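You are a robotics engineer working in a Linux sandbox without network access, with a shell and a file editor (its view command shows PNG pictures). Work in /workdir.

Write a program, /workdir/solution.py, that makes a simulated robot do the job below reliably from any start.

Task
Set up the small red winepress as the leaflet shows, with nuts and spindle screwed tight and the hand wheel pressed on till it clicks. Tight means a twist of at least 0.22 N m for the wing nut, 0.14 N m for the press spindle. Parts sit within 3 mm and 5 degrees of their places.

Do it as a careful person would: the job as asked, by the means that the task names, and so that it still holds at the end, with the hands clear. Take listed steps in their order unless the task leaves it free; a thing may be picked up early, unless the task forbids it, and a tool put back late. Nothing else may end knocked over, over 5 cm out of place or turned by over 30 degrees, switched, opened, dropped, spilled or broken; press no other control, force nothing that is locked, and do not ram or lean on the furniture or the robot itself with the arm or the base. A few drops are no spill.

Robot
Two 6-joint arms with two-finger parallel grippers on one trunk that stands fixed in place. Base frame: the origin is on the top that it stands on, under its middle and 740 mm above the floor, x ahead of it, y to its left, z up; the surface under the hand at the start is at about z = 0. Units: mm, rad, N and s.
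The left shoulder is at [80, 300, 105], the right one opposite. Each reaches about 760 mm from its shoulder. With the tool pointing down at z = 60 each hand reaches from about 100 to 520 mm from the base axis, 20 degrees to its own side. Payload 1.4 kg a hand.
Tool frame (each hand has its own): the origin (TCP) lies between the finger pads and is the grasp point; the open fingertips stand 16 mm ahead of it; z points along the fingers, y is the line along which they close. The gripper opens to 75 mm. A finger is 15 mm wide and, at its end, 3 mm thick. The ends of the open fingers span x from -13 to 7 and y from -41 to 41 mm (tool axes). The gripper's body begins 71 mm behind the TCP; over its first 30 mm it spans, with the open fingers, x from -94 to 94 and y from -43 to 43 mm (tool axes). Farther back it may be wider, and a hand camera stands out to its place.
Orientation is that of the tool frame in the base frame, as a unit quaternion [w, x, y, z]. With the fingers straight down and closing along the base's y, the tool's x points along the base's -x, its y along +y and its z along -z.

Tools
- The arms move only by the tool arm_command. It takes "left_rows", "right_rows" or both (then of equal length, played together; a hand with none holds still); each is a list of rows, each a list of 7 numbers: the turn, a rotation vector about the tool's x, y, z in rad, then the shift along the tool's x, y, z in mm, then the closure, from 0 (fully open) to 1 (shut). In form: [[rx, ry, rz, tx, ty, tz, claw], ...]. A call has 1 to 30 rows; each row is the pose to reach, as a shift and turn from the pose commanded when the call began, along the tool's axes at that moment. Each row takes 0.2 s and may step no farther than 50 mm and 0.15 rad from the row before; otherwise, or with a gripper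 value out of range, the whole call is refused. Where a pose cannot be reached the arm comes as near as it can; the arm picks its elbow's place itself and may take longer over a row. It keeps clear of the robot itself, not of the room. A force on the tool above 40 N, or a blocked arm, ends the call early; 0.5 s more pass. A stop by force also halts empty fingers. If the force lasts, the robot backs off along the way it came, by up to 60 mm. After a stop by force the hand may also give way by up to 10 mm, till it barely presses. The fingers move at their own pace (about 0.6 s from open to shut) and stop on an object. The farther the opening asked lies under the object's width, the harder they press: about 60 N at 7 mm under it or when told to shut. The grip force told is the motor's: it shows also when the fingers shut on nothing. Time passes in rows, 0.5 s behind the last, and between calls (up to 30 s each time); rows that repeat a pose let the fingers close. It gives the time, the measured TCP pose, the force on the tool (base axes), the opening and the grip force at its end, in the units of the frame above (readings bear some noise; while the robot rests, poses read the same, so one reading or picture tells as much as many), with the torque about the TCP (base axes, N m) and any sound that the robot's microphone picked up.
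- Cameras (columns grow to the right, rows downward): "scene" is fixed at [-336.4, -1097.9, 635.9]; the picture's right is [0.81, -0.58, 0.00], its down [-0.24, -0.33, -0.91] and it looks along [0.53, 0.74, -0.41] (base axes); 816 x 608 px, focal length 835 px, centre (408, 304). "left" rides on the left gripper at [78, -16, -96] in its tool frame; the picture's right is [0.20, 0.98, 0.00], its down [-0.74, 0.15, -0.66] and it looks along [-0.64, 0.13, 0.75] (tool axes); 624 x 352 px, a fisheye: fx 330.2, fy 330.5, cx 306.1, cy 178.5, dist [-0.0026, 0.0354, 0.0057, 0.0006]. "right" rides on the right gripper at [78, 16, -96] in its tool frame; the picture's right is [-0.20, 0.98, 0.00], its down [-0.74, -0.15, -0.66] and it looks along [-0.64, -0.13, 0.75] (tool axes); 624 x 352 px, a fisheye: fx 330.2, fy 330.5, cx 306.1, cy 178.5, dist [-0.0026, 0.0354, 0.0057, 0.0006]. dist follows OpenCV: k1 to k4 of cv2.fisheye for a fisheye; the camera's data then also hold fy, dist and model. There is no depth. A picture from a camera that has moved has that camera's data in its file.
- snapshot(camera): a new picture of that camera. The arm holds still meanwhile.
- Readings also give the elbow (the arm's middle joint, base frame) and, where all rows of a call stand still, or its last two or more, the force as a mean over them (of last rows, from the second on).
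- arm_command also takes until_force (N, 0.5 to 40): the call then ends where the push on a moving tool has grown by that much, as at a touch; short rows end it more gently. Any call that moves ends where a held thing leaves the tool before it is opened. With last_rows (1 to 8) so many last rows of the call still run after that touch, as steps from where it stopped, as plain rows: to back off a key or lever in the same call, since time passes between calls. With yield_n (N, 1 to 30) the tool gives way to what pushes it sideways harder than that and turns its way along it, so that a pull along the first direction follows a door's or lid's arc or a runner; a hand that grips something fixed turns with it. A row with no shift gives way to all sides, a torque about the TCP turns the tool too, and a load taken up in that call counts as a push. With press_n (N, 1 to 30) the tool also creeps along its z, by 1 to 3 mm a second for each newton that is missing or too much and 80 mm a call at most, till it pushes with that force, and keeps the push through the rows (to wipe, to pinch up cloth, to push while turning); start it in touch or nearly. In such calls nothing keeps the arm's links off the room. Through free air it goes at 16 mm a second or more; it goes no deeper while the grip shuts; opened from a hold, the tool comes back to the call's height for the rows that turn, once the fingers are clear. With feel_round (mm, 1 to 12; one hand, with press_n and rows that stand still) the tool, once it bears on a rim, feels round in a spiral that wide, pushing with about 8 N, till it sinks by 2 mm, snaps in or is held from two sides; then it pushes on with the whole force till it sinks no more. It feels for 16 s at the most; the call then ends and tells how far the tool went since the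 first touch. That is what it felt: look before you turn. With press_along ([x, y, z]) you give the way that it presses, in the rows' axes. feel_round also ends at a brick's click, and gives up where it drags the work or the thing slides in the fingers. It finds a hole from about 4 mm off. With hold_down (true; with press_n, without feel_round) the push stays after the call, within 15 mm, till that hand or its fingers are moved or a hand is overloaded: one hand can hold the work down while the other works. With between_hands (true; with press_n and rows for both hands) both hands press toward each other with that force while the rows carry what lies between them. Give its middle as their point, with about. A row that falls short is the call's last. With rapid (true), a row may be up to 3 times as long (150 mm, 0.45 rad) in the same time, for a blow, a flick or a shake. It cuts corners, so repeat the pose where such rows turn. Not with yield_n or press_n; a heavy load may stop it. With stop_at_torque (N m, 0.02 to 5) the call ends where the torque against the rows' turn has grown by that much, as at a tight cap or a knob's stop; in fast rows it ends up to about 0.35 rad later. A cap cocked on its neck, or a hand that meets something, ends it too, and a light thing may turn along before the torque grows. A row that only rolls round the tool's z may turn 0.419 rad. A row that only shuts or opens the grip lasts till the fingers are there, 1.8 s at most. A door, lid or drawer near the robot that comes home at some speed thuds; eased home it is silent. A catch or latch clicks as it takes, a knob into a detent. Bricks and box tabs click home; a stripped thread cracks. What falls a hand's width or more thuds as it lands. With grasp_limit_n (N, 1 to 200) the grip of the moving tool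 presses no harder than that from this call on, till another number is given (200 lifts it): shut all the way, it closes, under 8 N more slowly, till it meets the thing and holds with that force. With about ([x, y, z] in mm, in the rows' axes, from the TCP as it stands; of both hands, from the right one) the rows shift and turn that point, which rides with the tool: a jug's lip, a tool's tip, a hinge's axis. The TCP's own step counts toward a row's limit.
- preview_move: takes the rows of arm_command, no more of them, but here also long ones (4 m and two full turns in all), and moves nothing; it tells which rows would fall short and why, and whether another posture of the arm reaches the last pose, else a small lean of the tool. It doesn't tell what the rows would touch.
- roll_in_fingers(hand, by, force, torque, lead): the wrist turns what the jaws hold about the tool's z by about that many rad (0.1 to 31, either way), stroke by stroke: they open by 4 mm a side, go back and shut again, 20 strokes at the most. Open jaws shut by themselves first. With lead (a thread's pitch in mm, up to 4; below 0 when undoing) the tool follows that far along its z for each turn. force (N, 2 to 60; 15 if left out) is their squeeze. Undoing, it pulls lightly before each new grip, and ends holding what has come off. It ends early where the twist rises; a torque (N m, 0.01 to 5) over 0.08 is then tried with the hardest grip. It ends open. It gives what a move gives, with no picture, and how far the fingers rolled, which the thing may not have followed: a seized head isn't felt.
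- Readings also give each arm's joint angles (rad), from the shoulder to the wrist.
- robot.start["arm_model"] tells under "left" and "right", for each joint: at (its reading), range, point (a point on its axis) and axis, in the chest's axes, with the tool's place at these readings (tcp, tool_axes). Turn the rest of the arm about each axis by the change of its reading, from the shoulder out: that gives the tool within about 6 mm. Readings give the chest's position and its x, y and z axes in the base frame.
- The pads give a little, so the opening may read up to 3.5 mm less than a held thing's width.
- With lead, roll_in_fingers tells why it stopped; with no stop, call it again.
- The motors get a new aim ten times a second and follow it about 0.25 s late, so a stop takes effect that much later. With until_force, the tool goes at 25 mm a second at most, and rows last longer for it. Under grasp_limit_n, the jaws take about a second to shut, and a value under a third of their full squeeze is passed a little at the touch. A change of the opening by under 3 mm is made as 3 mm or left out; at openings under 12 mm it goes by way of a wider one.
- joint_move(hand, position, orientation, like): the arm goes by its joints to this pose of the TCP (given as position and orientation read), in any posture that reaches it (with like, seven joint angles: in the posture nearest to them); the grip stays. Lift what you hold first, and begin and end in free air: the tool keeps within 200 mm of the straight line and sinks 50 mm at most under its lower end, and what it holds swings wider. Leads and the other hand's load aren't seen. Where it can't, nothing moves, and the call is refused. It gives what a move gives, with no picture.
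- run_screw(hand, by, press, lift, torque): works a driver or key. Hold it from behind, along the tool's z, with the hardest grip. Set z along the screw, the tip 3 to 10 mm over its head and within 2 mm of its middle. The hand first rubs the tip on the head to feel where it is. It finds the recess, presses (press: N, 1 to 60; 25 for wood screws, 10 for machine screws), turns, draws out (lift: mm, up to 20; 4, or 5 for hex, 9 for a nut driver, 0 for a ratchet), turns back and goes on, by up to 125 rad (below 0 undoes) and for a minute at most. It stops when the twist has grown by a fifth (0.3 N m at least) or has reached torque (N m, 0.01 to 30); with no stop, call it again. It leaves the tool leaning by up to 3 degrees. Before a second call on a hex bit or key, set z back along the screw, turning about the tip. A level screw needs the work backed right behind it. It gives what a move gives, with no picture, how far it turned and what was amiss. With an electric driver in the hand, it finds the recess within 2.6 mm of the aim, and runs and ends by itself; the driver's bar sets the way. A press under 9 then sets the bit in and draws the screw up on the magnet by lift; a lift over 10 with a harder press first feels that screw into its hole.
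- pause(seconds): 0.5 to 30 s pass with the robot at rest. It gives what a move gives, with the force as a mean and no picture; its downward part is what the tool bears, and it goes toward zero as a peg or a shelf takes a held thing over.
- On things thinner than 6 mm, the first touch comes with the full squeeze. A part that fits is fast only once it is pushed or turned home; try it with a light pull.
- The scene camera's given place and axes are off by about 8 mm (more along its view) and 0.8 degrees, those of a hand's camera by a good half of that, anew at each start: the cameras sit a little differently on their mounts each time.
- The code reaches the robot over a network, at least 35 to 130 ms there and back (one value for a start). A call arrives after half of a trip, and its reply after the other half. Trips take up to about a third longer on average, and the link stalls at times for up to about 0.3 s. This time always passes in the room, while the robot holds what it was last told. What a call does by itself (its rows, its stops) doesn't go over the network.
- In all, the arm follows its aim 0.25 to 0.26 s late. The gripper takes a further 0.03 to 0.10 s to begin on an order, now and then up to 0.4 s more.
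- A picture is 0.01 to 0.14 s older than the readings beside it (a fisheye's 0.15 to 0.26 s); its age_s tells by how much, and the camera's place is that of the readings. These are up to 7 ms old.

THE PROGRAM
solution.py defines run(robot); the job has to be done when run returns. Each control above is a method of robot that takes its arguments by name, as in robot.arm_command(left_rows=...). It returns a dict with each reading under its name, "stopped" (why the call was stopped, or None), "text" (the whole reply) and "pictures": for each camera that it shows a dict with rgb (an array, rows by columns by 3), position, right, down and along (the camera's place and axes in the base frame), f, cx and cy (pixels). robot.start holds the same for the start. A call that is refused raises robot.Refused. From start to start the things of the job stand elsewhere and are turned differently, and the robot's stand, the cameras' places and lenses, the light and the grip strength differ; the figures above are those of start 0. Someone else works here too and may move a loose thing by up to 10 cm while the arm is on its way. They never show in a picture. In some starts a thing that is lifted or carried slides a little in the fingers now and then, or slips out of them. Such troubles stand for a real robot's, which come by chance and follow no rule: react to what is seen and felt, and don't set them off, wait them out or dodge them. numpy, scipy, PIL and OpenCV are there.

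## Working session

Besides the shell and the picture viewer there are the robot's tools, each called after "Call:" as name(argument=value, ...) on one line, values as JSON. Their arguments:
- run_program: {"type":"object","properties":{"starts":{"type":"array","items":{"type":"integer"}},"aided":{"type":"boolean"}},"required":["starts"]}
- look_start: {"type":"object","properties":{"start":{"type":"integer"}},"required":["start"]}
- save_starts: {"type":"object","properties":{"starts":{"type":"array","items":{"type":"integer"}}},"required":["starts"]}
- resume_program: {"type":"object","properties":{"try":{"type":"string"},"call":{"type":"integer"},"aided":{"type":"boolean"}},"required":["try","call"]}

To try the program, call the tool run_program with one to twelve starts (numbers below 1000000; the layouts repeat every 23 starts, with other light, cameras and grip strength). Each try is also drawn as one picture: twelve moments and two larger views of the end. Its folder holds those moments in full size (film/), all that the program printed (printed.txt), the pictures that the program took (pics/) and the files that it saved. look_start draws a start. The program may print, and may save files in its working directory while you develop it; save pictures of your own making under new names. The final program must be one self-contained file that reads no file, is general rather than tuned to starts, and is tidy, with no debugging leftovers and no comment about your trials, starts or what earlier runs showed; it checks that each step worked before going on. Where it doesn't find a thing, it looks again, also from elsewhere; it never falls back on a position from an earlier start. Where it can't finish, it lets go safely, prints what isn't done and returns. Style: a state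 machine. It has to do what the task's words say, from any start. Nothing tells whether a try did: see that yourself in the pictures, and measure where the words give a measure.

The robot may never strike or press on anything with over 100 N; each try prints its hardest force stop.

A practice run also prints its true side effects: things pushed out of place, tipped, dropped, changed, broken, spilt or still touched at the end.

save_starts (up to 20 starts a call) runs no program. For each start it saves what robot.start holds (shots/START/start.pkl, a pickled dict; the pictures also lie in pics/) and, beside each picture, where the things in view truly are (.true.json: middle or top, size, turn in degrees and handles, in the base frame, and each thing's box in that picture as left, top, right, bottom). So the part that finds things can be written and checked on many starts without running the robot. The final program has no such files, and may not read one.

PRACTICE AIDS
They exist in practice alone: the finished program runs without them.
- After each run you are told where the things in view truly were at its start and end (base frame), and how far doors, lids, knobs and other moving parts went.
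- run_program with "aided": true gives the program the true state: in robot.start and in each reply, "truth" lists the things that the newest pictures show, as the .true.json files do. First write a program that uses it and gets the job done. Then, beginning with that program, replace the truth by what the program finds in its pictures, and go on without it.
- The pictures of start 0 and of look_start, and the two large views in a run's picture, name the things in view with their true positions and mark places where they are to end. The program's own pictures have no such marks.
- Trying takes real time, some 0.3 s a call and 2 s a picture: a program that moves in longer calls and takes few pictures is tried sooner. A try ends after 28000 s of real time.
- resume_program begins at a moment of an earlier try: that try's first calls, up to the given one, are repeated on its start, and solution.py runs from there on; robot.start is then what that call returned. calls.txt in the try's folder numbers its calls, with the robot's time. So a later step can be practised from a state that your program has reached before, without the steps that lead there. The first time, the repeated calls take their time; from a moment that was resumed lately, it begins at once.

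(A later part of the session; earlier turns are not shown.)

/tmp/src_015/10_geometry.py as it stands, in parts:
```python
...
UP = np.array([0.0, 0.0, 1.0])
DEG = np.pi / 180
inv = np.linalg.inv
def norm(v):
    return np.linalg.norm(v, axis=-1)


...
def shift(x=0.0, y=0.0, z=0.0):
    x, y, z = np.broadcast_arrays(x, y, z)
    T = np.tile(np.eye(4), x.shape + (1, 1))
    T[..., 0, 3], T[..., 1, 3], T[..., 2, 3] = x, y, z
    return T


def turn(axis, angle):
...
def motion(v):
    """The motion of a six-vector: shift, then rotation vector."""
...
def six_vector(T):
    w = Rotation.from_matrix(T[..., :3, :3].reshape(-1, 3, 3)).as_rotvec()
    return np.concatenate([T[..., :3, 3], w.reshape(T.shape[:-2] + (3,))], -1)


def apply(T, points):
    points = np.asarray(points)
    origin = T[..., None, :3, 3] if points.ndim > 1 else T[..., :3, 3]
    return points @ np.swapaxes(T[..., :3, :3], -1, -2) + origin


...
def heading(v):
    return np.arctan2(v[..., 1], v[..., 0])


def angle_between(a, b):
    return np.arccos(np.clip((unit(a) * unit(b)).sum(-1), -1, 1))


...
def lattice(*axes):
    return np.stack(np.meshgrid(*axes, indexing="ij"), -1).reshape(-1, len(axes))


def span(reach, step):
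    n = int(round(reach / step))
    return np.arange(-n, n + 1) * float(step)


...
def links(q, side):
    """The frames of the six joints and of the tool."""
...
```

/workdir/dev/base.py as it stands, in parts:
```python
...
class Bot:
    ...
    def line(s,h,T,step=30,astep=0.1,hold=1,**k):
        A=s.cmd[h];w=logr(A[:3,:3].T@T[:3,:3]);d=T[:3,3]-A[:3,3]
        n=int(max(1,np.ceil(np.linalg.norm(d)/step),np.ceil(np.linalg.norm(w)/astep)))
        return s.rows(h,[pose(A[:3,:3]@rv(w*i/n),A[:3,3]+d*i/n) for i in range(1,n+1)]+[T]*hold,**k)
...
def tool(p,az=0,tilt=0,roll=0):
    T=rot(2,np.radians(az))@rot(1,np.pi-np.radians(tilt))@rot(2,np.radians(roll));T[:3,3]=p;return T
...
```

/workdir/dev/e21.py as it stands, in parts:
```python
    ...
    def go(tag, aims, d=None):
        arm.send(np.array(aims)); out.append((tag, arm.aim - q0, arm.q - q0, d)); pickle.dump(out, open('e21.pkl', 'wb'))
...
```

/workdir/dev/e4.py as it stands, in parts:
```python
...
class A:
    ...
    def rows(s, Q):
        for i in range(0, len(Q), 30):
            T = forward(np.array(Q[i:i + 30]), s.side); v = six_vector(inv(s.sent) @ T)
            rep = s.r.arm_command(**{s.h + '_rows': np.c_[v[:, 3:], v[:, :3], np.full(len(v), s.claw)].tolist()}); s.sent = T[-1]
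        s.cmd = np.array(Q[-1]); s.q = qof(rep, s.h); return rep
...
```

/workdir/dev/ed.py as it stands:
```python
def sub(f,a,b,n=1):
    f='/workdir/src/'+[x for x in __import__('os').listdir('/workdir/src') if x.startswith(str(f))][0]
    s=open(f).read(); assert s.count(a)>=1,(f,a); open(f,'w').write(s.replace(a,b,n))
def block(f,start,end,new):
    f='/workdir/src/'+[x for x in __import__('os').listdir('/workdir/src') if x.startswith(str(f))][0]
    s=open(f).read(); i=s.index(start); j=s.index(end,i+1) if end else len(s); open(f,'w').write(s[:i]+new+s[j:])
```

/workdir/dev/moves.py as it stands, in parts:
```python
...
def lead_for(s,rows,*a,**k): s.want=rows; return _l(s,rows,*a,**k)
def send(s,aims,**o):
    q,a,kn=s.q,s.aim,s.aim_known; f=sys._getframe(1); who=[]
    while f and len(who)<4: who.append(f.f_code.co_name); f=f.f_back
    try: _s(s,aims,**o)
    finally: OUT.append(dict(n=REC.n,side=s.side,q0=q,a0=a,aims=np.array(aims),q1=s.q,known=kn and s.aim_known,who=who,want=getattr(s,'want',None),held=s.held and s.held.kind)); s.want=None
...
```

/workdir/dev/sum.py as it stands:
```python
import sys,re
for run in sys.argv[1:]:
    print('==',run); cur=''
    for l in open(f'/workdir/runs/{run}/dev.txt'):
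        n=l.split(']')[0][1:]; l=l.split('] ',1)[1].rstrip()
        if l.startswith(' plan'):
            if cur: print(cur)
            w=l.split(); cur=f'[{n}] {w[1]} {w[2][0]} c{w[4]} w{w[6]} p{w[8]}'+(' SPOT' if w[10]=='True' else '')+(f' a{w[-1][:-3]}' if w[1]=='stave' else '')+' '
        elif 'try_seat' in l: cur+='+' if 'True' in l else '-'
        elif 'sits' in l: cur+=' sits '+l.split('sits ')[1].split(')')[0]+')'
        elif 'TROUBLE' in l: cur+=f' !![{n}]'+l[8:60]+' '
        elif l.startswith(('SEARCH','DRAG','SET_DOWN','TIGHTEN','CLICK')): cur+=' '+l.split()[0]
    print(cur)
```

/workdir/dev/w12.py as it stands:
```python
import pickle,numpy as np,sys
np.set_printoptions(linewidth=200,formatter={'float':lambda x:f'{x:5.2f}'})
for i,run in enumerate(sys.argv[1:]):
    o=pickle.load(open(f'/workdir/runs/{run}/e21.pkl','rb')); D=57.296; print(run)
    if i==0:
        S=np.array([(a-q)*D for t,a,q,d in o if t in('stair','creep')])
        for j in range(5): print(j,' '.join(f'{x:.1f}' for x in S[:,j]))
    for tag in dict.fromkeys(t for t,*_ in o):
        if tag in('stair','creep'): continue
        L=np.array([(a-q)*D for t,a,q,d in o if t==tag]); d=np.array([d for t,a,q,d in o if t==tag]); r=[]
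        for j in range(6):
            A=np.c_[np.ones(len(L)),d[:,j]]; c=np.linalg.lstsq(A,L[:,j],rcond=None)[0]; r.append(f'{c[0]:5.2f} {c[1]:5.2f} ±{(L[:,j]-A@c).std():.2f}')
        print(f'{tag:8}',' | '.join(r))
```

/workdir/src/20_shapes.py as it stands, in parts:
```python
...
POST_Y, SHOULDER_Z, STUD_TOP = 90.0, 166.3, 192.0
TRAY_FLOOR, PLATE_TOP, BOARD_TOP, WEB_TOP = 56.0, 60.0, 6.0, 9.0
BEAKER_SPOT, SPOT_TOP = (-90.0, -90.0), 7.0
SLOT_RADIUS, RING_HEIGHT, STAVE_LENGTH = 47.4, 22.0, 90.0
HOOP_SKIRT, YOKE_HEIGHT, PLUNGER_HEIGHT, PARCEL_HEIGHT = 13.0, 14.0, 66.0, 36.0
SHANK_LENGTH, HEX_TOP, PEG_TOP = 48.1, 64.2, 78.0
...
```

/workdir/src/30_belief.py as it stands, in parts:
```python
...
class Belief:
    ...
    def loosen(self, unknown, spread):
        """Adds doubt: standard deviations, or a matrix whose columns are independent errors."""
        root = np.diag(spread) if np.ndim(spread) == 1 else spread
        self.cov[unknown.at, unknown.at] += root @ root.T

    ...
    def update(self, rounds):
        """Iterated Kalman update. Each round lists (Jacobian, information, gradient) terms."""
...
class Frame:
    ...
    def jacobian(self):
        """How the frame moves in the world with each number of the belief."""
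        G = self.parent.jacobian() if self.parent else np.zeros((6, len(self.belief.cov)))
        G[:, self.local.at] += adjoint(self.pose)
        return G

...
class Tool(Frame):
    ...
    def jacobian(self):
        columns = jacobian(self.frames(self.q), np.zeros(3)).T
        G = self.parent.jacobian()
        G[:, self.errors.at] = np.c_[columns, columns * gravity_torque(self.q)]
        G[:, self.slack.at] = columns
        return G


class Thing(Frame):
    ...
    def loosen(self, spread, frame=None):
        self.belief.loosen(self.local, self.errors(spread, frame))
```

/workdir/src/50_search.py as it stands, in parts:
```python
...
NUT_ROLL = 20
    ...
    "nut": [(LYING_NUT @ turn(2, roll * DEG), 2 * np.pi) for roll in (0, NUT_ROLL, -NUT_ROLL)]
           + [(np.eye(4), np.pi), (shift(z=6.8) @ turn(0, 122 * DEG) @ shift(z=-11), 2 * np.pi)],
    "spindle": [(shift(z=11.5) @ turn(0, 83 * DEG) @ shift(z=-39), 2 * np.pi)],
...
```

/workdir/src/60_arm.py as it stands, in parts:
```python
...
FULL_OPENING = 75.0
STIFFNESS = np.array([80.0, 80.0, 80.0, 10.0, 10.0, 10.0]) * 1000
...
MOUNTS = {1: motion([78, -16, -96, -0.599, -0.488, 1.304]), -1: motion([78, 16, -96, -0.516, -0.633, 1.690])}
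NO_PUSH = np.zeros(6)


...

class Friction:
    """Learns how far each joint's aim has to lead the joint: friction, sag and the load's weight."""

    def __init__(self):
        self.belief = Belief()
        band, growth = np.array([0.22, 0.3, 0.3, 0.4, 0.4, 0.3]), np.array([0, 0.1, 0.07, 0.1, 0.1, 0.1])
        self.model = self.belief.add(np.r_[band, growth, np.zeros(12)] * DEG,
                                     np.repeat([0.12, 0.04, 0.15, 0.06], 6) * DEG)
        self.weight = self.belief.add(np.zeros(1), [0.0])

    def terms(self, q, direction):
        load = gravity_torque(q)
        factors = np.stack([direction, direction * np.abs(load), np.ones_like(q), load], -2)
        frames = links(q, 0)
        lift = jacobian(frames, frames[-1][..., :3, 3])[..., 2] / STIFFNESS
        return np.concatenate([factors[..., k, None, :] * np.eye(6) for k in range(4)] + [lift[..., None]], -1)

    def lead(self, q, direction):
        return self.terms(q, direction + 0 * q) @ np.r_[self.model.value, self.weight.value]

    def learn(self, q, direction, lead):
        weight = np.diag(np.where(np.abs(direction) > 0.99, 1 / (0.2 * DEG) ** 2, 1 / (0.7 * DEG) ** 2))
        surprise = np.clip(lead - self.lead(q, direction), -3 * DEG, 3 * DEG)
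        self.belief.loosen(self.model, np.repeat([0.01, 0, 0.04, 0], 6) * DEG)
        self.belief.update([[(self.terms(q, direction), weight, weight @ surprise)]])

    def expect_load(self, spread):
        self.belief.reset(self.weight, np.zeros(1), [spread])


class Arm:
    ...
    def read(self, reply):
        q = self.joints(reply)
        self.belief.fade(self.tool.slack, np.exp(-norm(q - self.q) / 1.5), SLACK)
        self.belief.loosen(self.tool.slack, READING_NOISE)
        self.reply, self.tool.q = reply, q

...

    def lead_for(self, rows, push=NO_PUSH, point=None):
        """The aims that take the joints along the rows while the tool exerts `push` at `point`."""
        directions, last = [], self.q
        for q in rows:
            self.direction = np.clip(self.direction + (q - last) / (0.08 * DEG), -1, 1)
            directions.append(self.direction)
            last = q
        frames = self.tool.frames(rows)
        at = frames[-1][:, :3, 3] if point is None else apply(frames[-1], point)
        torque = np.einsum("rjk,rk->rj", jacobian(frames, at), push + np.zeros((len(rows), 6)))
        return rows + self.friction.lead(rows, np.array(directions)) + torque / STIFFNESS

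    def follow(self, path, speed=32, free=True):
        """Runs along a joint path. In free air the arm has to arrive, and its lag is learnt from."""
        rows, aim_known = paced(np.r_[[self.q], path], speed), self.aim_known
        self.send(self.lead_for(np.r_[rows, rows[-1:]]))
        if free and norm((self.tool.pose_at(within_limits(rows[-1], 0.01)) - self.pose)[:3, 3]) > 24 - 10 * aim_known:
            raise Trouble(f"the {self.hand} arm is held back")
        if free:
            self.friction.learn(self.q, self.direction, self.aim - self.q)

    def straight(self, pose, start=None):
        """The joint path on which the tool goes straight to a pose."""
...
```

View /workdir/start0/pics/000_scene.png

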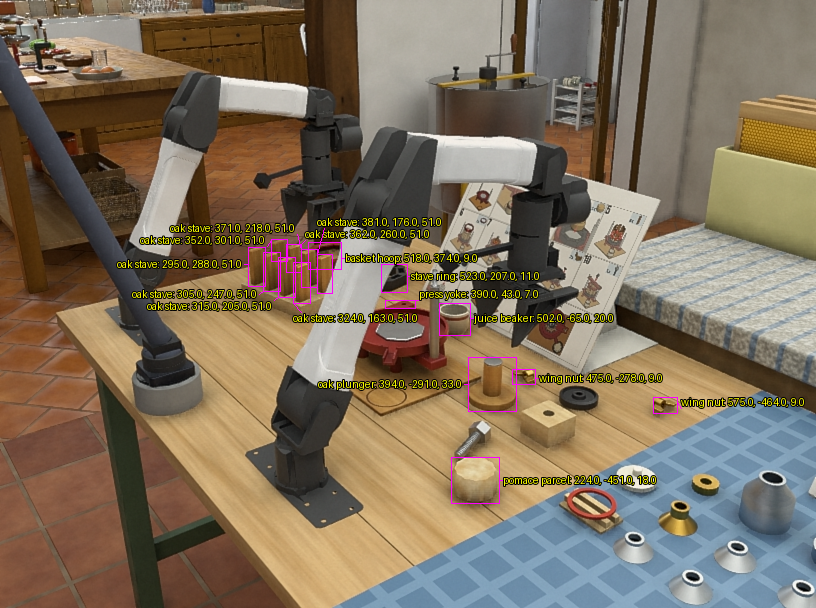

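```bash
cd /workdir && python3 dev/sum.py 015_start21 015_start0 015_start6 015_start2 | cut -c1-220; python3 dev/w12.py 017_start21 017_start2 017_start6
```

```text
== 015_start21
[46] beaker r c1.1 w53 p-15 + sits (-0.5 0.7 -0.8 | 0.4 0.8 0.1)
[68] ring r c2.2 w18.6 p20 + sits (-0.1 0.3 0.1 | 0.1 0.1 -0.1)
[91] parcel r c2.6 w58 p10 + sits (0.6 0.3 0.2 | 0.5 -0.5 1.2)
[114] stave r c3.1 w12 p45 a-90 + sits (0.7 1.1 -0.9 | 1.6 -0.5 -0.3)
[139] stave r c1.3 w26 p30 a0 ------------ !![237]INSERT the stave doesn't go into its seat ------------ !![328]INSERT the stave doesn't go into its seat  SET_DOWN
[336] stave r c1.3 w26 p25 a0 ------+ sits (0.4 0.5 -0.6 | -0.2 -1.1 -0.2)
[405] stave l c1.8 w12 p35 a45 -+ sits (0.3 0.9 -0.3 | -0.6 -0.3 1.2)
[438] stave l c0.6 w26 p10 SPOT a-45  SET_DOWN
[455] stave r c1.7 w12 p25 a-45 ---+ sits (0.1 -1.1 -0.1 | 0.5 -0.1 0.0)
[503] stave l c2.8 w12 p45 a90 + sits (0.4 -1.1 -1.2 | -1.4 -0.5 -0.2)
[527] stave l c0.6 w26 p10 SPOT a135  SET_DOWN
[545] stave r c1.5 w12 p25 a135 -+ sits (0.5 0.6 -0.7 | -0.4 -0.3 0.2)
[576] stave l c2.5 w12 p35 a180 + sits (1.7 0.1 -0.1 | 1.0 -0.3 5.1)
[600] stave r c3.7 w26 p45 a-135 -+ sits (2.2 0.6 -1.6 | -0.2 -0.9 -0.9)
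[634] hoop l c2.8 w15 p35 + sits (-0.7 0.7 -0.2 | 0.3 -0.0 0.3)
[657] plunger r c1.2 w27.4 p25 -+ sits (1.3 -0.6 2.2 | 0.1 -0.3 0.3)
[687] yoke r c2.9 w27.8 p30 + sits (1.2 -0.1 -0.0 | -0.7 0.1 0.3)
[710] nut r c1.5 w36.8 p70 + !![737]CHECK the nut is 3.5 mm beside its seat, 8.7 mm abov  sits (0.6 -3.4 8.7 | 0.0 0.3 -90.2)
[737] nut r c2.1 w36.8 p35 -+ sits (-0.5 0.6 8.3 | 0.3 -1.0 -89.8) TIGHTEN
[924] nut r c0.7 w36.8 p100 SPOT  SET_DOWN
[948] nut l c1.3 w36.8 p70  !![970]INSERT the left arm stopped short: stopped in row 6   SET_DOWN !![973]SET_DOWN the left arm stopped short: stopped in row   SEARCH
== 015_start0
[46] beaker r c1.1 w53 p15 -+ sits (0.9 0.5 0.3 | -0.2 0.6 -0.5)
[79] ring l c2.2 w18.6 p20 + sits (-0.1 0.3 -0.0 | 0.0 -0.1 0.5)
[103] parcel r c2.4 w58 p10  SEARCH
[114] parcel r c2.5 w58 p10 + sits (1.1 -0.5 0.5 | 0.5 0.1 1.0)
[137] stave r c2.6 w26 p35 a90 + sits (-0.1 1.3 -0.6 | 0.4 1.1 -0.5)
[160] stave r c1.9 w26 p40 a180 ---+ sits (-1.2 0.3 -0.2 | -0.1 1.7 -0.0)
[208] stave l c1.6 w12 p30 a-135 + !![232]CHECK the stave is 5.9 mm beside its seat, 1.8 mm ab  sits (-1.0 5.8 1.8 | 0.5 -0.0 2.8) DRAG
== 015_start6
[46] beaker r c1.2 w53 p20 + sits (-0.7 -0.1 0.8 | -0.5 0.7 0.2)
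[67] ring l c2.4 w18.6 p25  SEARCH
[79] ring l c2.4 w18.6 p25 + !![103]CHECK the ring is 3.0 mm beside its seat, 0.1 mm abo  sits (-1.8 2.4 0.1 | -2.9 -3.3 -1.2)
[103] ring r c2.6 w18.6 p20 + sits (0.1 -0.4 0.6 | -0.0 -0.1 -0.5)
[126] parcel r c3.0 w58 p5  !![128]FETCH the right arm stopped short: out of reach 
[130] parcel r c3.0 w58 p5  !![132]FETCH the right arm stopped short: out of reach 
[134] parcel r c3.0 w58 p5  !![138]FETCH the right arm stopped short: out of reach 
[140] parcel r c3.0 w58 p5  !![142]FETCH the right arm stopped short: out of reach 
[144] parcel r c3.0 w58 p5  !![148]FETCH the right arm stopped short: out of reach 
== 015_start2
[46] beaker l c1.0 w53 p-10  SEARCH
[56] beaker l c1.1 w53 p10 + sits (-0.7 1.3 -0.2 | 1.1 0.3 0.3)
[78] ring l c2.2 w18.6 p15 + sits (0.2 0.3 0.1 | -0.1 -0.2 -0.2)
[102] parcel r c3.8 w58 p45 --+ sits (-1.2 0.9 0.5 | -0.4 0.2 0.4)
[143] stave l c1.3 w26 p25 a180 ------------ !![253]INSERT the stave doesn't go into its seat ----------- !![351]INSERT the left arm stopped short: stopped in row 4   SET_DOWN !![353]SET_DOWN there is no place to lay the
017_start21
0 0.4 0.2 0.3 0.3 0.2 0.3 0.3 0.2 0.3 0.4 0.3 0.2 -0.0 0.0 -0.1 -0.3 -0.2 -0.3 -0.3 -0.3 -0.4 -0.2 -0.3 -0.3 -0.3 -0.4 -0.1 -0.3 -0.3 -0.3 -0.4 0.3 0.2 0.2 0.2
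1 0.6 0.5 0.5 0.7 0.6 0.7 0.1 0.3 0.3 0.5 0.3 0.3 0.1 -0.1 -0.3 -0.5 -0.7 -0.7 -0.9 -0.4 -0.6 -0.8 -0.7 -0.5 -0.7 -0.7 -0.9 -0.9 -0.3 -0.5 -0.6 0.3 0.3 0.3 0.3
2 -0.3 -0.1 0.0 -0.2 0.0 0.2 0.4 0.3 0.5 0.4 0.1 0.3 0.0 -0.2 -0.3 -0.1 -0.2 -0.2 -0.2 -0.2 -0.4 0.0 -0.2 -0.2 -0.4 -0.6 -0.4 -0.4 -0.4 -0.4 -0.5 0.3 0.1 0.1 0.1
3 -0.4 -0.2 0.0 0.2 0.4 0.6 0.1 0.2 0.1 0.3 0.1 0.3 0.1 -0.1 -0.3 -0.5 -0.7 -0.3 -0.5 -0.1 -0.3 -0.5 -0.5 -0.4 -0.5 -0.7 -0.8 -0.8 -0.2 -0.4 -0.4 0.3 0.3 0.3 0.3
4 0.9 0.5 0.6 0.7 0.5 0.5 0.5 0.4 0.6 0.7 0.7 0.5 0.3 0.1 -0.1 -0.3 -0.4 -0.6 -0.5 -0.5 -0.7 -0.4 -0.6 -0.5 -0.7 -0.8 -0.3 -0.5 -0.5 -0.5 -0.7 0.6 0.6 0.6 0.6
slow     -0.06  0.19 ±0.08 | -0.17  0.46 ±0.11 | -0.06  0.40 ±0.14 | -0.01  0.45 ±0.19 |  0.00  0.59 ±0.15 |  0.00  0.33 ±0.14
step     -0.02  0.20 ±0.13 | -0.10  0.71 ±0.15 | -0.02  0.52 ±0.20 | -0.06  0.51 ±0.14 | -0.02  0.54 ±0.19 | -0.04  0.36 ±0.17
dither1  -0.05 -0.04 ±0.05 | -0.26  0.01 ±0.10 |  0.08 -0.04 ±0.18 | -0.12 -0.05 ±0.18 |  0.04  0.01 ±0.08 | -0.11  0.01 ±0.12
dither2   0.01  0.02 ±0.08 | -0.19  0.01 ±0.07 | -0.02  0.02 ±0.09 | -0.11  0.02 ±0.13 |  0.01 -0.05 ±0.12 | -0.11 -0.08 ±0.12
dither3   0.04  0.02 ±0.10 | -0.12  0.02 ±0.10 | -0.01 -0.03 ±0.09 | -0.02 -0.02 ±0.13 |  0.06 -0.01 ±0.11 | -0.04  0.03 ±0.11
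buzz     -0.06  0.24 ±0.09 | -0.14  0.21 ±0.20 |  0.04  0.11 ±0.22 | -0.14  0.24 ±0.25 | -0.05  0.21 ±0.12 | -0.10  0.28 ±0.14
017_start2
slow      0.05  0.13 ±0.07 | -0.03  0.46 ±0.21 | -0.14  0.39 ±0.33 |  0.07  0.59 ±0.23 |  0.10  0.50 ±0.16 |  0.12  0.18 ±0.13
step      0.32  0.08 ±0.21 | -0.01  0.59 ±0.34 | -0.48  0.35 ±0.46 |  0.40  0.59 ±0.44 |  0.12  0.50 ±0.20 |  0.20  0.22 ±0.27
dither1   0.01 -0.07 ±0.14 | -0.12  0.02 ±0.22 | -0.02  0.21 ±0.27 | -0.06  0.09 ±0.20 |  0.02  0.01 ±0.10 | -0.00 -0.08 ±0.24
dither2   0.07 -0.05 ±0.13 | -0.05  0.00 ±0.11 | -0.13 -0.09 ±0.19 |  0.07  0.05 ±0.22 |  0.07  0.07 ±0.10 |  0.06 -0.16 ±0.20
dither3   0.06  0.10 ±0.12 | -0.01  0.03 ±0.16 | -0.03 -0.06 ±0.27 | -0.08  0.03 ±0.19 |  0.07  0.09 ±0.10 |  0.04  0.01 ±0.09
buzz     -0.09  0.16 ±0.22 | -0.03  0.25 ±0.21 | -0.19  0.35 ±0.31 | -0.03  0.23 ±0.34 | -0.05  0.21 ±0.17 | -0.16  0.25 ±0.26
017_start6
slow      0.01  0.21 ±0.12 | -0.17  0.49 ±0.27 | -0.01  0.54 ±0.24 | -0.08  0.43 ±0.22 |  0.02  0.63 ±0.10 |  0.05  0.41 ±0.20
step      0.04  0.17 ±0.18 | -0.18  0.47 ±0.26 |  0.07  0.64 ±0.49 | -0.13  0.29 ±0.37 |  0.02  0.55 ±0.20 | -0.09  0.34 ±0.28
dither1   0.06  0.02 ±0.15 | -0.00  0.03 ±0.30 | -0.25  0.10 ±0.34 |  0.07 -0.01 ±0.21 |  0.07 -0.06 ±0.10 |  0.04  0.07 ±0.15
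dither2   0.03  0.05 ±0.08 | -0.14  0.04 ±0.15 | -0.06 -0.01 ±0.19 | -0.06 -0.03 ±0.17 |  0.05 -0.02 ±0.06 | -0.02 -0.03 ±0.14
dither3   0.05  0.05 ±0.18 | -0.09 -0.03 ±0.12 | -0.22  0.04 ±0.22 | -0.00  0.07 ±0.22 |  0.07  0.01 ±0.15 |  0.09  0.01 ±0.18
buzz      0.01  0.21 ±0.39 |  0.02  0.18 ±0.33 | -0.25  0.11 ±0.45 |  0.06  0.11 ±0.40 |  0.03  0.23 ±0.26 |  0.03  0.12 ±0.35
```

```bash
cd /workdir && awk -F']' '{n=substr($1,2)+0; if(n>=770 && n<=960) print}' runs/015_start21/dev.txt | cut -c1-200 | head -150
```

```text
[770]  examine nut sup 1.03 moved (1.8 0.9 0.2 | -0.4 -0.1 -0.4) tool (0.6 1.8 0.6 | -0.3 0.2 0.0)
[770]   sits (-0.5 0.6 8.3 | 0.3 -1.0 -89.8) ([353.0, -250.0, 198.0], 60.0, 0)
[773]  examine nut sup 0.85 moved (-0.3 -0.7 -1.0 | 0.2 0.4 -0.1) tool (0.7 0.2 -0.5 | 0.1 0.3 -0.1)
[777]   stroke 1 grip 1 at 110 open 2.7 twist -0.03 ([353.0, -250.0, 198.0], 60.0, 0)
[778]    turn 110 got 110 twist 0.04 open 2.7 z 187.2 F [-1.2 -1.6  0.1] drift [-0.87 -0.86 -0.7 ]
[783]   stroke 2 grip 0 at 90 open 36.7 twist -0.03 ([353.0, -250.0, 198.0], -50.0, 0)
[784]    turn 90 got 90 twist 0.02 open 36.7 z 186.9 F [-1.8 -1.   0.1] drift [-0.1  -0.57 -0.51]
[789]   stroke 3 grip 1 at 90 open 2.7 twist 0.05 ([353.0, -250.0, 197.0], -140.0, 0)
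[790]    turn 90 got 90 twist 0.01 open 2.7 z 186.6 F [-1.3 -0.7  0.6] drift [-0.17 -0.71 -0.15]
[794]  examine nut sup 0.95 moved (-0.0 0.0 0.2 | 0.0 0.0 -1.7) tool (-0.0 1.1 -0.7 | 0.1 0.1 -0.1)
[796]   stroke 4 grip 0 at 90 open 36.7 twist 0.01 ([353.0, -250.0, 197.0], 130.0, 0)
[797]    turn 90 got 90 twist 0.03 open 36.7 z 186.4 F [-2.1 -1.6 -0.6] drift [-0.8  -1.69 -0.11]
[802]   stroke 5 grip 1 at 88 open 2.7 twist 0.06 ([353.0, -250.0, 197.0], 38.0, 0)
[803]    turn 88 got 88 twist 0.04 open 2.7 z 186.1 F [ 0.2 -0.8 -0.1] drift [-0.18 -0.57  0.21]
[808]   stroke 6 grip 0 at 90 open 36.7 twist 0.00 ([353.0, -250.0, 197.0], -50.0, 0)
[809]    turn 90 got 90 twist 0.09 open 36.7 z 185.8 F [-1.6 -0.9 -0.1] drift [-0.36 -0.08  0.1 ]
[813]  examine nut sup 0.79 moved (0.0 -0.2 -0.1 | 0.0 0.0 -0.8) tool (0.2 0.8 -0.7 | 0.1 0.1 -0.1)
[815]   stroke 7 grip 1 at 91 open 2.7 twist -0.01 ([353.0, -250.0, 196.0], -140.0, 0)
[816]    turn 91 got 91 twist 0.04 open 2.7 z 185.4 F [-2.1 -1.9 -0.4] drift [-0.37 -1.47  0.01]
[821]   stroke 8 grip 0 at 89 open 36.7 twist 0.01 ([353.0, -250.0, 196.0], 129.0, 0)
[822]    turn 89 got 89 twist 0.02 open 36.7 z 185.1 F [-0.4 -1.3  0.6] drift [ 0.01 -0.71 -0.93]
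[827]   stroke 9 grip 1 at 91 open 2.7 twist 0.02 ([353.0, -250.0, 196.0], 40.0, 0)
[828]    turn 91 got 90 twist 0.06 open 2.7 z 184.8 F [-1.6 -1.4  0.3] drift [-0.71 -0.14 -0.12]
[832]  examine nut sup 0.87 moved (0.0 -0.1 -0.0 | 0.0 -0.0 -0.5) tool (0.1 0.8 -0.5 | 0.1 0.1 -0.1)
[834]   stroke 10 grip 0 at 91 open 36.7 twist 0.00 ([353.0, -250.0, 195.0], -50.0, 0)
[835]    turn 91 got 90 twist 0.04 open 36.7 z 184.4 F [-1.4 -0.7 -0.6] drift [-0.77 -0.66 -1.01]
[840]   stroke 11 grip 1 at 90 open 2.7 twist 0.00 ([353.0, -250.0, 195.0], -141.0, 0)
[841]    turn 90 got 89 twist 0.04 open 2.7 z 184.1 F [-1.7 -0.6 -0.8] drift [-0.36 -0.39 -0.56]
[846]   stroke 12 grip 0 at 90 open 36.7 twist -0.01 ([353.0, -250.0, 195.0], 130.0, 0)
[847]    turn 90 got 90 twist 0.06 open 36.7 z 183.8 F [-0.5 -0.6 -0.1] drift [ 0.75 -0.36  0.01]
[851]  examine nut sup 0.76 moved (-0.1 -0.1 -0.1 | 0.0 -0.0 -0.7) tool (0.4 0.6 -0.8 | 0.1 0.1 0.0)
[853]   stroke 13 grip 1 at 91 open 2.7 twist 0.02 ([353.0, -250.0, 194.0], 40.0, 0)
[854]    turn 91 got 91 twist 0.04 open 2.7 z 183.4 F [-1.8 -2.1  0.2] drift [-1.04 -1.39 -0.21]
[859]   stroke 14 grip 0 at 90 open 36.7 twist -0.01 ([353.0, -250.0, 194.0], -50.0, 0)
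[860]    turn 90 got 89 twist 0.04 open 36.7 z 183.1 F [-0.4 -0.2 -0.2] drift [-0.61 -0.85  0.3 ]
[865]   stroke 15 grip 1 at 91 open 2.7 twist -0.04 ([353.0, -250.0, 194.0], -140.0, 0)
[866]    turn 91 got 91 twist 0.01 open 2.7 z 182.8 F [-0.8 -0.5  0.5] drift [-0.53 -0.32  0.13]
[870]  examine nut sup 0.93 moved (0.0 0.0 0.2 | 0.0 -0.0 -1.1) tool (0.2 0.5 -0.5 | 0.1 0.1 -0.0)
[872]   stroke 16 grip 0 at 90 open 36.7 twist -0.02 ([353.0, -250.0, 193.0], 130.0, 0)
[873]    turn 90 got 91 twist 0.01 open 36.7 z 182.6 F [-1.9 -2.2 -0.8] drift [-0.82 -0.89 -0.82]
[878]   stroke 17 grip 1 at 89 open 2.7 twist -0.01 ([353.0, -250.0, 193.0], 38.0, 0)
[879]    turn 89 got 88 twist 0.08 open 2.7 z 182.3 F [-1.8 -0.9 -0.1] drift [-0.59 -0.48 -0.19]
[884]   stroke 18 grip 0 at 90 open 36.7 twist -0.04 ([353.0, -250.0, 193.0], -50.0, 0)
[885]    turn 90 got 90 twist 0.02 open 36.7 z 182.0 F [-0.3  0.1 -0.2] drift [ 0.12 -0.69  0.34]
[889]  examine nut sup 0.80 moved (0.0 -0.1 -0.1 | -0.0 0.0 0.1) tool (0.4 0.6 -0.7 | 0.1 0.2 0.0)
[891]   stroke 19 grip 1 at 90 open 2.7 twist 0.04 ([353.0, -250.0, 193.0], -140.0, 0)
[892]    turn 90 got 90 twist 0.04 open 2.7 z 181.6 F [-1.4 -1.4 -0.8] drift [-0.33 -1.48  0.02]
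[897]   stroke 20 grip 0 at 90 open 36.7 twist -0.02 ([353.0, -250.0, 192.0], 130.0, 0)
[898]    turn 90 got 90 twist 0.01 open 36.7 z 181.3 F [-0.4 -0.3 -0.2] drift [-0.47 -0.67 -0.38]
[903]   stroke 21 grip 1 at 91 open 2.7 twist 0.01 ([353.0, -250.0, 192.0], 40.0, 0)
[904]    turn 91 got 90 twist 0.04 open 2.7 z 181.0 F [-1.4 -1.1 -0.3] drift [ 0.09 -0.39 -0.01]
[908]  examine nut sup 0.85 moved (0.0 -0.1 0.0 | 0.0 -0.0 -0.4) tool (0.4 0.9 -0.4 | 0.1 0.2 -0.1)
[910]   stroke 22 grip 0 at 90 open 36.7 twist -0.02 ([353.0, -250.0, 192.0], -50.0, 0)
[911]    turn 90 got 90 twist 0.04 open 36.7 z 180.7 F [ 0.3 -1.7 -0.8] drift [-0.48 -1.2  -0.56]
[916]   stroke 23 grip 1 at 90 open 2.7 twist -0.05 ([353.0, -250.0, 191.0], -141.0, 0)
[917]    reply {'stopped in row 15 (right hand)': 'the torque grew by the amount asked; the commanded pose is now the measured one'}
[917] TIGHTEN nut t 1908 real 2594 cpu 163
[918]    turn 84 got 83 twist 0.33 open 2.7 z 180.5 F [ 0.1 -3.7 -0.1] drift [-0.25 -0.79  0.2 ]
[919]    turn 89 got 87 twist 0.36 open 2.7 z 180.4 F [ 0.2 -2.6 -0.9] drift [-0.33 -0.24  0.42]
[924]  examine nut sup 0.82 moved (0.2 -0.4 0.1 | 0.4 -0.1 1.1) tool (0.5 0.8 -0.2 | -0.1 0.1 -0.1)
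[924] ADVANCE nut t 1916 real 2609 cpu 164
[924] CHOOSE nut t 1916 real 2609 cpu 164
[924]  plan nut right cost 0.7 w 36.8 pitch 100 spot True seat (0.0 90.0 180.3 | 0.0 0.0 0.0)
[924] FETCH nut t 1916 real 2611 cpu 166
[927]  examine nut sup 1.06 moved (-0.5 0.0 0.1 | 0.0 -0.0 -0.0) tool (2.8 1.8 0.5 | -0.1 0.2 -0.2)
[929]  examine nut sup 0.94 moved (-0.0 0.0 0.0 | 0.0 0.1 -0.0) tool (0.3 -0.4 0.9 | 0.2 0.0 -0.1)
[935]  examine nut sup 1.08 moved (-0.2 1.0 -0.6 | 1.1 -0.0 0.1) tool (-0.4 0.3 -1.0 | -0.1 -0.1 0.0)
[935]   took right open 37.1 w 36.8 pitch 100 grip 55.4
[935] SET_DOWN nut t 1935 real 2629 cpu 167
[938]  examine nut sup 0.98 moved (0.0 0.1 -0.1 | -0.1 0.0 -0.1) tool (0.2 -0.5 -1.2 | -0.1 0.0 0.1)
[941]   let go
[943]  examine nut sup 0.25 moved (0.1 -0.0 0.9 | -0.0 -13.4 0.0) tool (-0.2 0.6 0.8 | 0.2 0.1 -0.0)
[945]  examine nut sup 0.33 moved (-0.1 -0.0 0.1 | -0.0 1.0 0.0) tool (0.5 1.4 1.2 | -0.2 0.0 -0.0)
[948]  examine nut sup 0.78 moved (-4.9 0.0 0.6 | 0.0 13.9 0.1) tool (-0.0 -0.8 -0.3 | 0.1 0.2 -0.2)
[948] CHOOSE nut t 1964 real 2658 cpu 169
[948]  plan nut left cost 1.3 w 36.8 pitch 70 spot False seat (0.0 90.0 180.3 | 0.0 0.0 0.0)
[948] FETCH nut t 1964 real 2659 cpu 169
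[953]  examine nut sup 0.64 moved (0.7 0.0 0.8 | -0.0 -1.7 0.0) tool (-0.8 -0.1 -1.4 | 0.2 -0.2 0.3)
[955]  examine nut sup 0.64 moved (0.8 -0.0 0.1 | -0.0 -2.2 0.0) tool (0.4 -0.5 -0.2 | 0.1 0.0 0.1)
```

```bash
cd /workdir && cat > /tmp/ed1.py <<'EOF'
exec(open('/workdir/dev/ed.py').read())
sub(50,'shift(z=6.8) @ turn(0, 122','shift(z=7.2) @ turn(0, 122')
# ---- arm
sub(60,'NO_PUSH = np.zeros(6)\n','SWINGS = lattice([1], *[(-1, 1)] * 5) * [1.0, 1.5, 1.5, 1.5, 1.5, 1.2] * DEG\nORIGIN = np.zeros(3)\n')
sub(60,'''class Friction:''','''def give(frames, point):
    """How far each joint's aim has to lie beyond the joint for a point of the tool to press down with 1 N."""
    return -jacobian(frames, apply(frames[-1], point))[..., 2] / STIFFNESS


class Friction:''')
sub(60,'''        frames = links(q, 0)
        lift = jacobian(frames, frames[-1][..., :3, 3])[..., 2] / STIFFNESS
''','''        lift = -give(links(q, 0), ORIGIN)
''')
block(60,'    def learn(self','    def expect_load','''    def learn(self, q, direction, lead, spread):
        weight = np.diag(np.ones(6) / spread ** 2)
        surprise = np.clip(lead - self.lead(q, direction), -5 * spread, 5 * spread)
        self.belief.loosen(self.model, np.repeat([0.01, 0, 0.04, 0], 6) * DEG)
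        self.belief.update([[(self.terms(q, direction), weight, weight @ surprise)]])

''')
block(60,'    def lead_for(self','    def follow(self','''    def lead_for(self, rows):
        """The aims that take the joints along the rows against their friction."""
        directions, last = [], self.q
        for q in rows:
            self.direction = np.clip(self.direction + (q - last) / (0.08 * DEG), -1, 1)
            directions.append(self.direction)
            last = q
        return rows + self.friction.lead(rows, np.array(directions))

    def bear(self, rows, point, forces, swings=0.0):
        """Follows rows while a point of the tool presses down with the given forces.

        Meanwhile all joints swing to and fro, which keeps them from sticking and rocks the tool about that point.
        """
        frames = self.tool.frames(rows[-1])
        swing = SWINGS[norm(SWINGS @ jacobian(frames, apply(frames[-1], point))[:, :3]).argmin()]
        beats = swings * (-1) ** (np.arange(len(rows)) // 2)
        self.direction = np.zeros(6)
        bends = forces[:, None] * give(self.tool.frames(rows), point)
        self.send(rows + self.friction.lead(rows, self.direction) + bends + np.outer(beats, swing))

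    def settle(self, q, point):
        """In free air, a swing that dies down leaves the joints nearer to their aims than a plain move does."""
        self.bear(np.tile(q, (18, 1)), point, np.zeros(18), np.r_[np.linspace(1, 0.2, 17), 0])
        self.friction.learn(self.q, self.direction, self.aim - self.q, 0.17 * DEG)

''')
sub(60,'''            self.friction.learn(self.q, self.direction, self.aim - self.q)

    def straight''','''            spread = np.where(np.abs(self.direction) > 0.99, 0.25, 0.7) * DEG
            self.friction.learn(self.q, self.direction, self.aim - self.q, spread)

    def straight''')
EOF
python3 /tmp/ed1.py
cat > src/78_parts.py <<'EOF'
# ---------------------------------------------------------------------------
# How each part is held, where it goes and how it gets there
# ---------------------------------------------------------------------------

def spins(count):
    return turn(2, np.arange(count) * 2 * np.pi / count)


def key(z, xy=(0, 0), twist=0, down=0):
    """A pose relative to a seat (mm, degrees), with the force that the hand presses down with there (N)."""
    return np.array([*xy, z, 0, 0, twist * DEG, down], float)


def feel(rim, depth, twist=0, down=1.5):
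    """Comes down on a rim without a push, and then presses on into it, turning to and fro."""
    return [key(rim - 1), key(rim - 2, twist=twist, down=down), key(rim - depth, twist=-twist, down=down)]


class Hold:
    """A pinch at a point of a part, closing along `azimuth`, with the tool pitched about that line."""

    def __init__(self, point, azimuth, width, depth, pitch, fit_to_seat=False):
        self.pinch = shift(*point) @ turn(2, (azimuth - 90) * DEG) @ turn(1, np.pi - pitch)
        self.pose, self.width, self.pitch = self.pinch @ shift(z=-depth), width, pitch
        self.opening, self.fit_to_seat = min(FULL_OPENING, width + 15), fit_to_seat
        self.cost = norm(np.array(point[:2])) / 70 + 4 * (azimuth % 90 != 0)

    def fits(self, opening):
        return self.width - 6 < opening < self.width + 3


class Part:
    """One step of the leaflet.

    `seats` lie in the frame of `base`. The part looks the same after each of the `twins` and fits its
    seat after each of the `turns`. `entry` leads through free air to just above the seat or its rim.
    `catch` finds the way past that rim, to below the height `caught`, with aims `stride` apart. `home`
    leads on to below the height `deep`, where the part is let go. The tool pitches by up to `pitch`
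    degrees at the seat; the `spare` pinches serve only to move the part on the table.
    """

    def __init__(self, base, seats, twins, pinches, entry, home, catch=(), caught=2.2, deep=2.2, stride=0.0,
                 turns=None, spare=(), pitch=70, force=200, lift=16):
        self.base, self.seats, self.force, self.lift = base, seats, force, lift
        self.caught, self.deep, self.stride = caught, deep, stride
        self.twins, self.turns = twins, twins if turns is None else turns
        self.entry, self.catch, self.home = (np.reshape(keys, (-1, 7)) for keys in (entry, catch, home))
        self.course = np.r_[self.entry, self.catch[-1:], self.home[-1:]]
        self.course[:, 2] = self.course[:, 2].clip(0)
        self.holds = [Hold(*pinch, angle * DEG, pinch in pinches and abs(angle) <= pitch)
                      for pinch in (*pinches, *spare) for angle in span(130, 5)]


class Thread:
    """How a screwed part is turned: the pinches to take it by, and the twist at which it is surely tight."""

    def __init__(self, lead, twins, pinches, opening, snug, tight):
        self.lead, self.twins, self.pinches, self.opening = lead, twins, pinches, opening
        self.snug, self.tight = snug, tight


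class Berth:
    """A seat, with the turn in which a part goes into it."""

    def __init__(self, base, seat, turned):
        self.base, self.seat, self.turned = base, seat, turned

    frame = property(lambda self: self.base.pose @ self.seat)

    def pose(self, keys):
        return self.frame @ motion(keys[..., :6]) @ self.turned

    def place(self, thing):
        """A thing's pose as a key."""
        return np.r_[six_vector(inv(self.frame) @ thing.pose @ inv(self.turned)), 0]

    def offset(self, thing):
        """How far a thing is beside its seat and above it (mm), and how far it leans (rad)."""
        T = inv(self.frame) @ thing.pose
        return norm(T[:2, 3]), T[2, 3], angle_between(T[:3, 2], UP)

    def on_axis(self, thing):
        """The pose of a thing that stands straight over its seat, at the height and turn that it has."""
        T = inv(self.frame) @ thing.pose
        return self.frame @ shift(z=T[2, 3]) @ turn(2, heading(T[:, 0]))


ROUND = spins(24)
STUD_RIM = STUD_TOP - SHOULDER_Z
PLUNGER_SEAT = PLATE_TOP + PARCEL_HEIGHT + 1
SPINDLE_SEAT = PLUNGER_SEAT + PLUNGER_HEIGHT - SHOULDER_Z
SPINDLE_RIM = YOKE_HEIGHT - SPINDLE_SEAT
PARTS = {
    "beaker": Part("press", [shift(*BEAKER_SPOT, SPOT_TOP)], ROUND, [((0, 0, 28), 0, 53, 10)], force=20,
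                   entry=[key(12, (-11, -11)), key(2, (-11, -11)), key(2)], home=[key(-1), key(-1, down=0.5)]),
    "ring": Part("press", [shift(z=TRAY_FLOOR)], spins(8), [((47.3, 0, 15), azimuth, 18.6, 10) for azimuth in (0, 180)],
                 entry=[key(16), key(7)], home=[*feel(4, 3, 2, 1), key(-1, down=1)], stride=0.8),
    "parcel": Part("press", [shift(z=PLATE_TOP)], ROUND, [((0, 0, 23), 0, 58, 10)], force=4,
                   entry=[key(26), key(4)], home=[key(-1), key(-1, down=0.5)]),
    "stave": Part("ring", spins(8) @ shift(x=SLOT_RADIUS), spins(2), [((0, 0, 78), 0, 12, 8), ((0, 0, 78), 90, 26, 11)],
                  lift=28, entry=[key(33), key(25.5)], catch=feel(RING_HEIGHT, 6, down=2), caught=19, stride=1.6,
                  home=[key(3, down=1.5)], deep=15),
    "hoop": Part("ring", [shift(z=STAVE_LENGTH - HOOP_SKIRT)], spins(8),
                 [((50.4, 0, 14.5), azimuth, 15, 11) for azimuth in (0, 180)], entry=[key(24), key(16.5)],
                 catch=feel(HOOP_SKIRT, 4, 2, 1), caught=11.5, stride=0.8, home=[key(7, down=1)], deep=9.5),
    "plunger": Part("press", [shift(z=PLUNGER_SEAT)], ROUND, [((0, 0, 57), 0, 27.8, 10)],
                    entry=[key(63), key(30), key(5)], home=[key(-1), key(-1, down=0.5)], deep=3),
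    "yoke": Part("press", [shift(z=SHOULDER_Z) @ turn(2, np.pi / 2)], spins(2),
                 [((x, 0, 9), 90, 27.8, 11) for x in (0, -35, 35, -70, 70)], entry=[key(34), key(29.5)],
                 catch=feel(STUD_RIM, 6, 1), caught=22.5, stride=0.8, home=[key(0, down=1.5)], deep=10),
    "nut": Part("press", shift(y=np.array([-POST_Y, POST_Y]), z=SHOULDER_Z + YOKE_HEIGHT), spins(2),
                [((0, 0, 15), 0, 37.6, 12)] + [((0, 0, 15), roll, 36.5, 11) for roll in (-NUT_ROLL, NUT_ROLL)],
                turns=ROUND, pitch=115, entry=[key(21), key(15)], catch=feel(STUD_RIM - YOKE_HEIGHT, 4, 4),
                caught=10.4, stride=0.8, home=[key(7, twist=-15, down=1.5)], deep=10.4),
    "spindle": Part("yoke", [shift(z=SPINDLE_SEAT)], spins(2), [((0, 0, 56.5), 0, 29, 10)], turns=ROUND, pitch=115,
                    spare=[((0, 0, 8), 0, 13.5, 13), ((0, 0, 28), 0, 13.5, 12)],
                    entry=[key(SPINDLE_RIM + 9), key(SPINDLE_RIM + 3.5)], catch=feel(SPINDLE_RIM, 5, 4),
                    caught=SPINDLE_RIM - 1.4, stride=0.8, home=[key(SPINDLE_RIM - 6, twist=-15, down=1.5)],
                    deep=SPINDLE_RIM - 1.4),
    "wheel": Part("spindle", [shift(z=HEX_TOP)], ROUND, [((0, 0, 8), 0, 58, 12)], entry=[key(22), key(16.5)],
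                  catch=feel(PEG_TOP - HEX_TOP - 1, 5, 4), caught=11, stride=0.8, home=[key(2, down=3)], deep=11),
}
THREADS = {
    "nut": Thread(1.25, spins(2), [((0, 0, 16), 0, 37.6, 11), ((-13, 0, 17), 90, 3.4, 12)], 56, 0.22, 0.34),
    "spindle": Thread(2.5, spins(72), [((0, 0, 56.5), 90, 28, 10)], 46, 0.18, 0.27),
}
EOF
```

```text
(no output)
```

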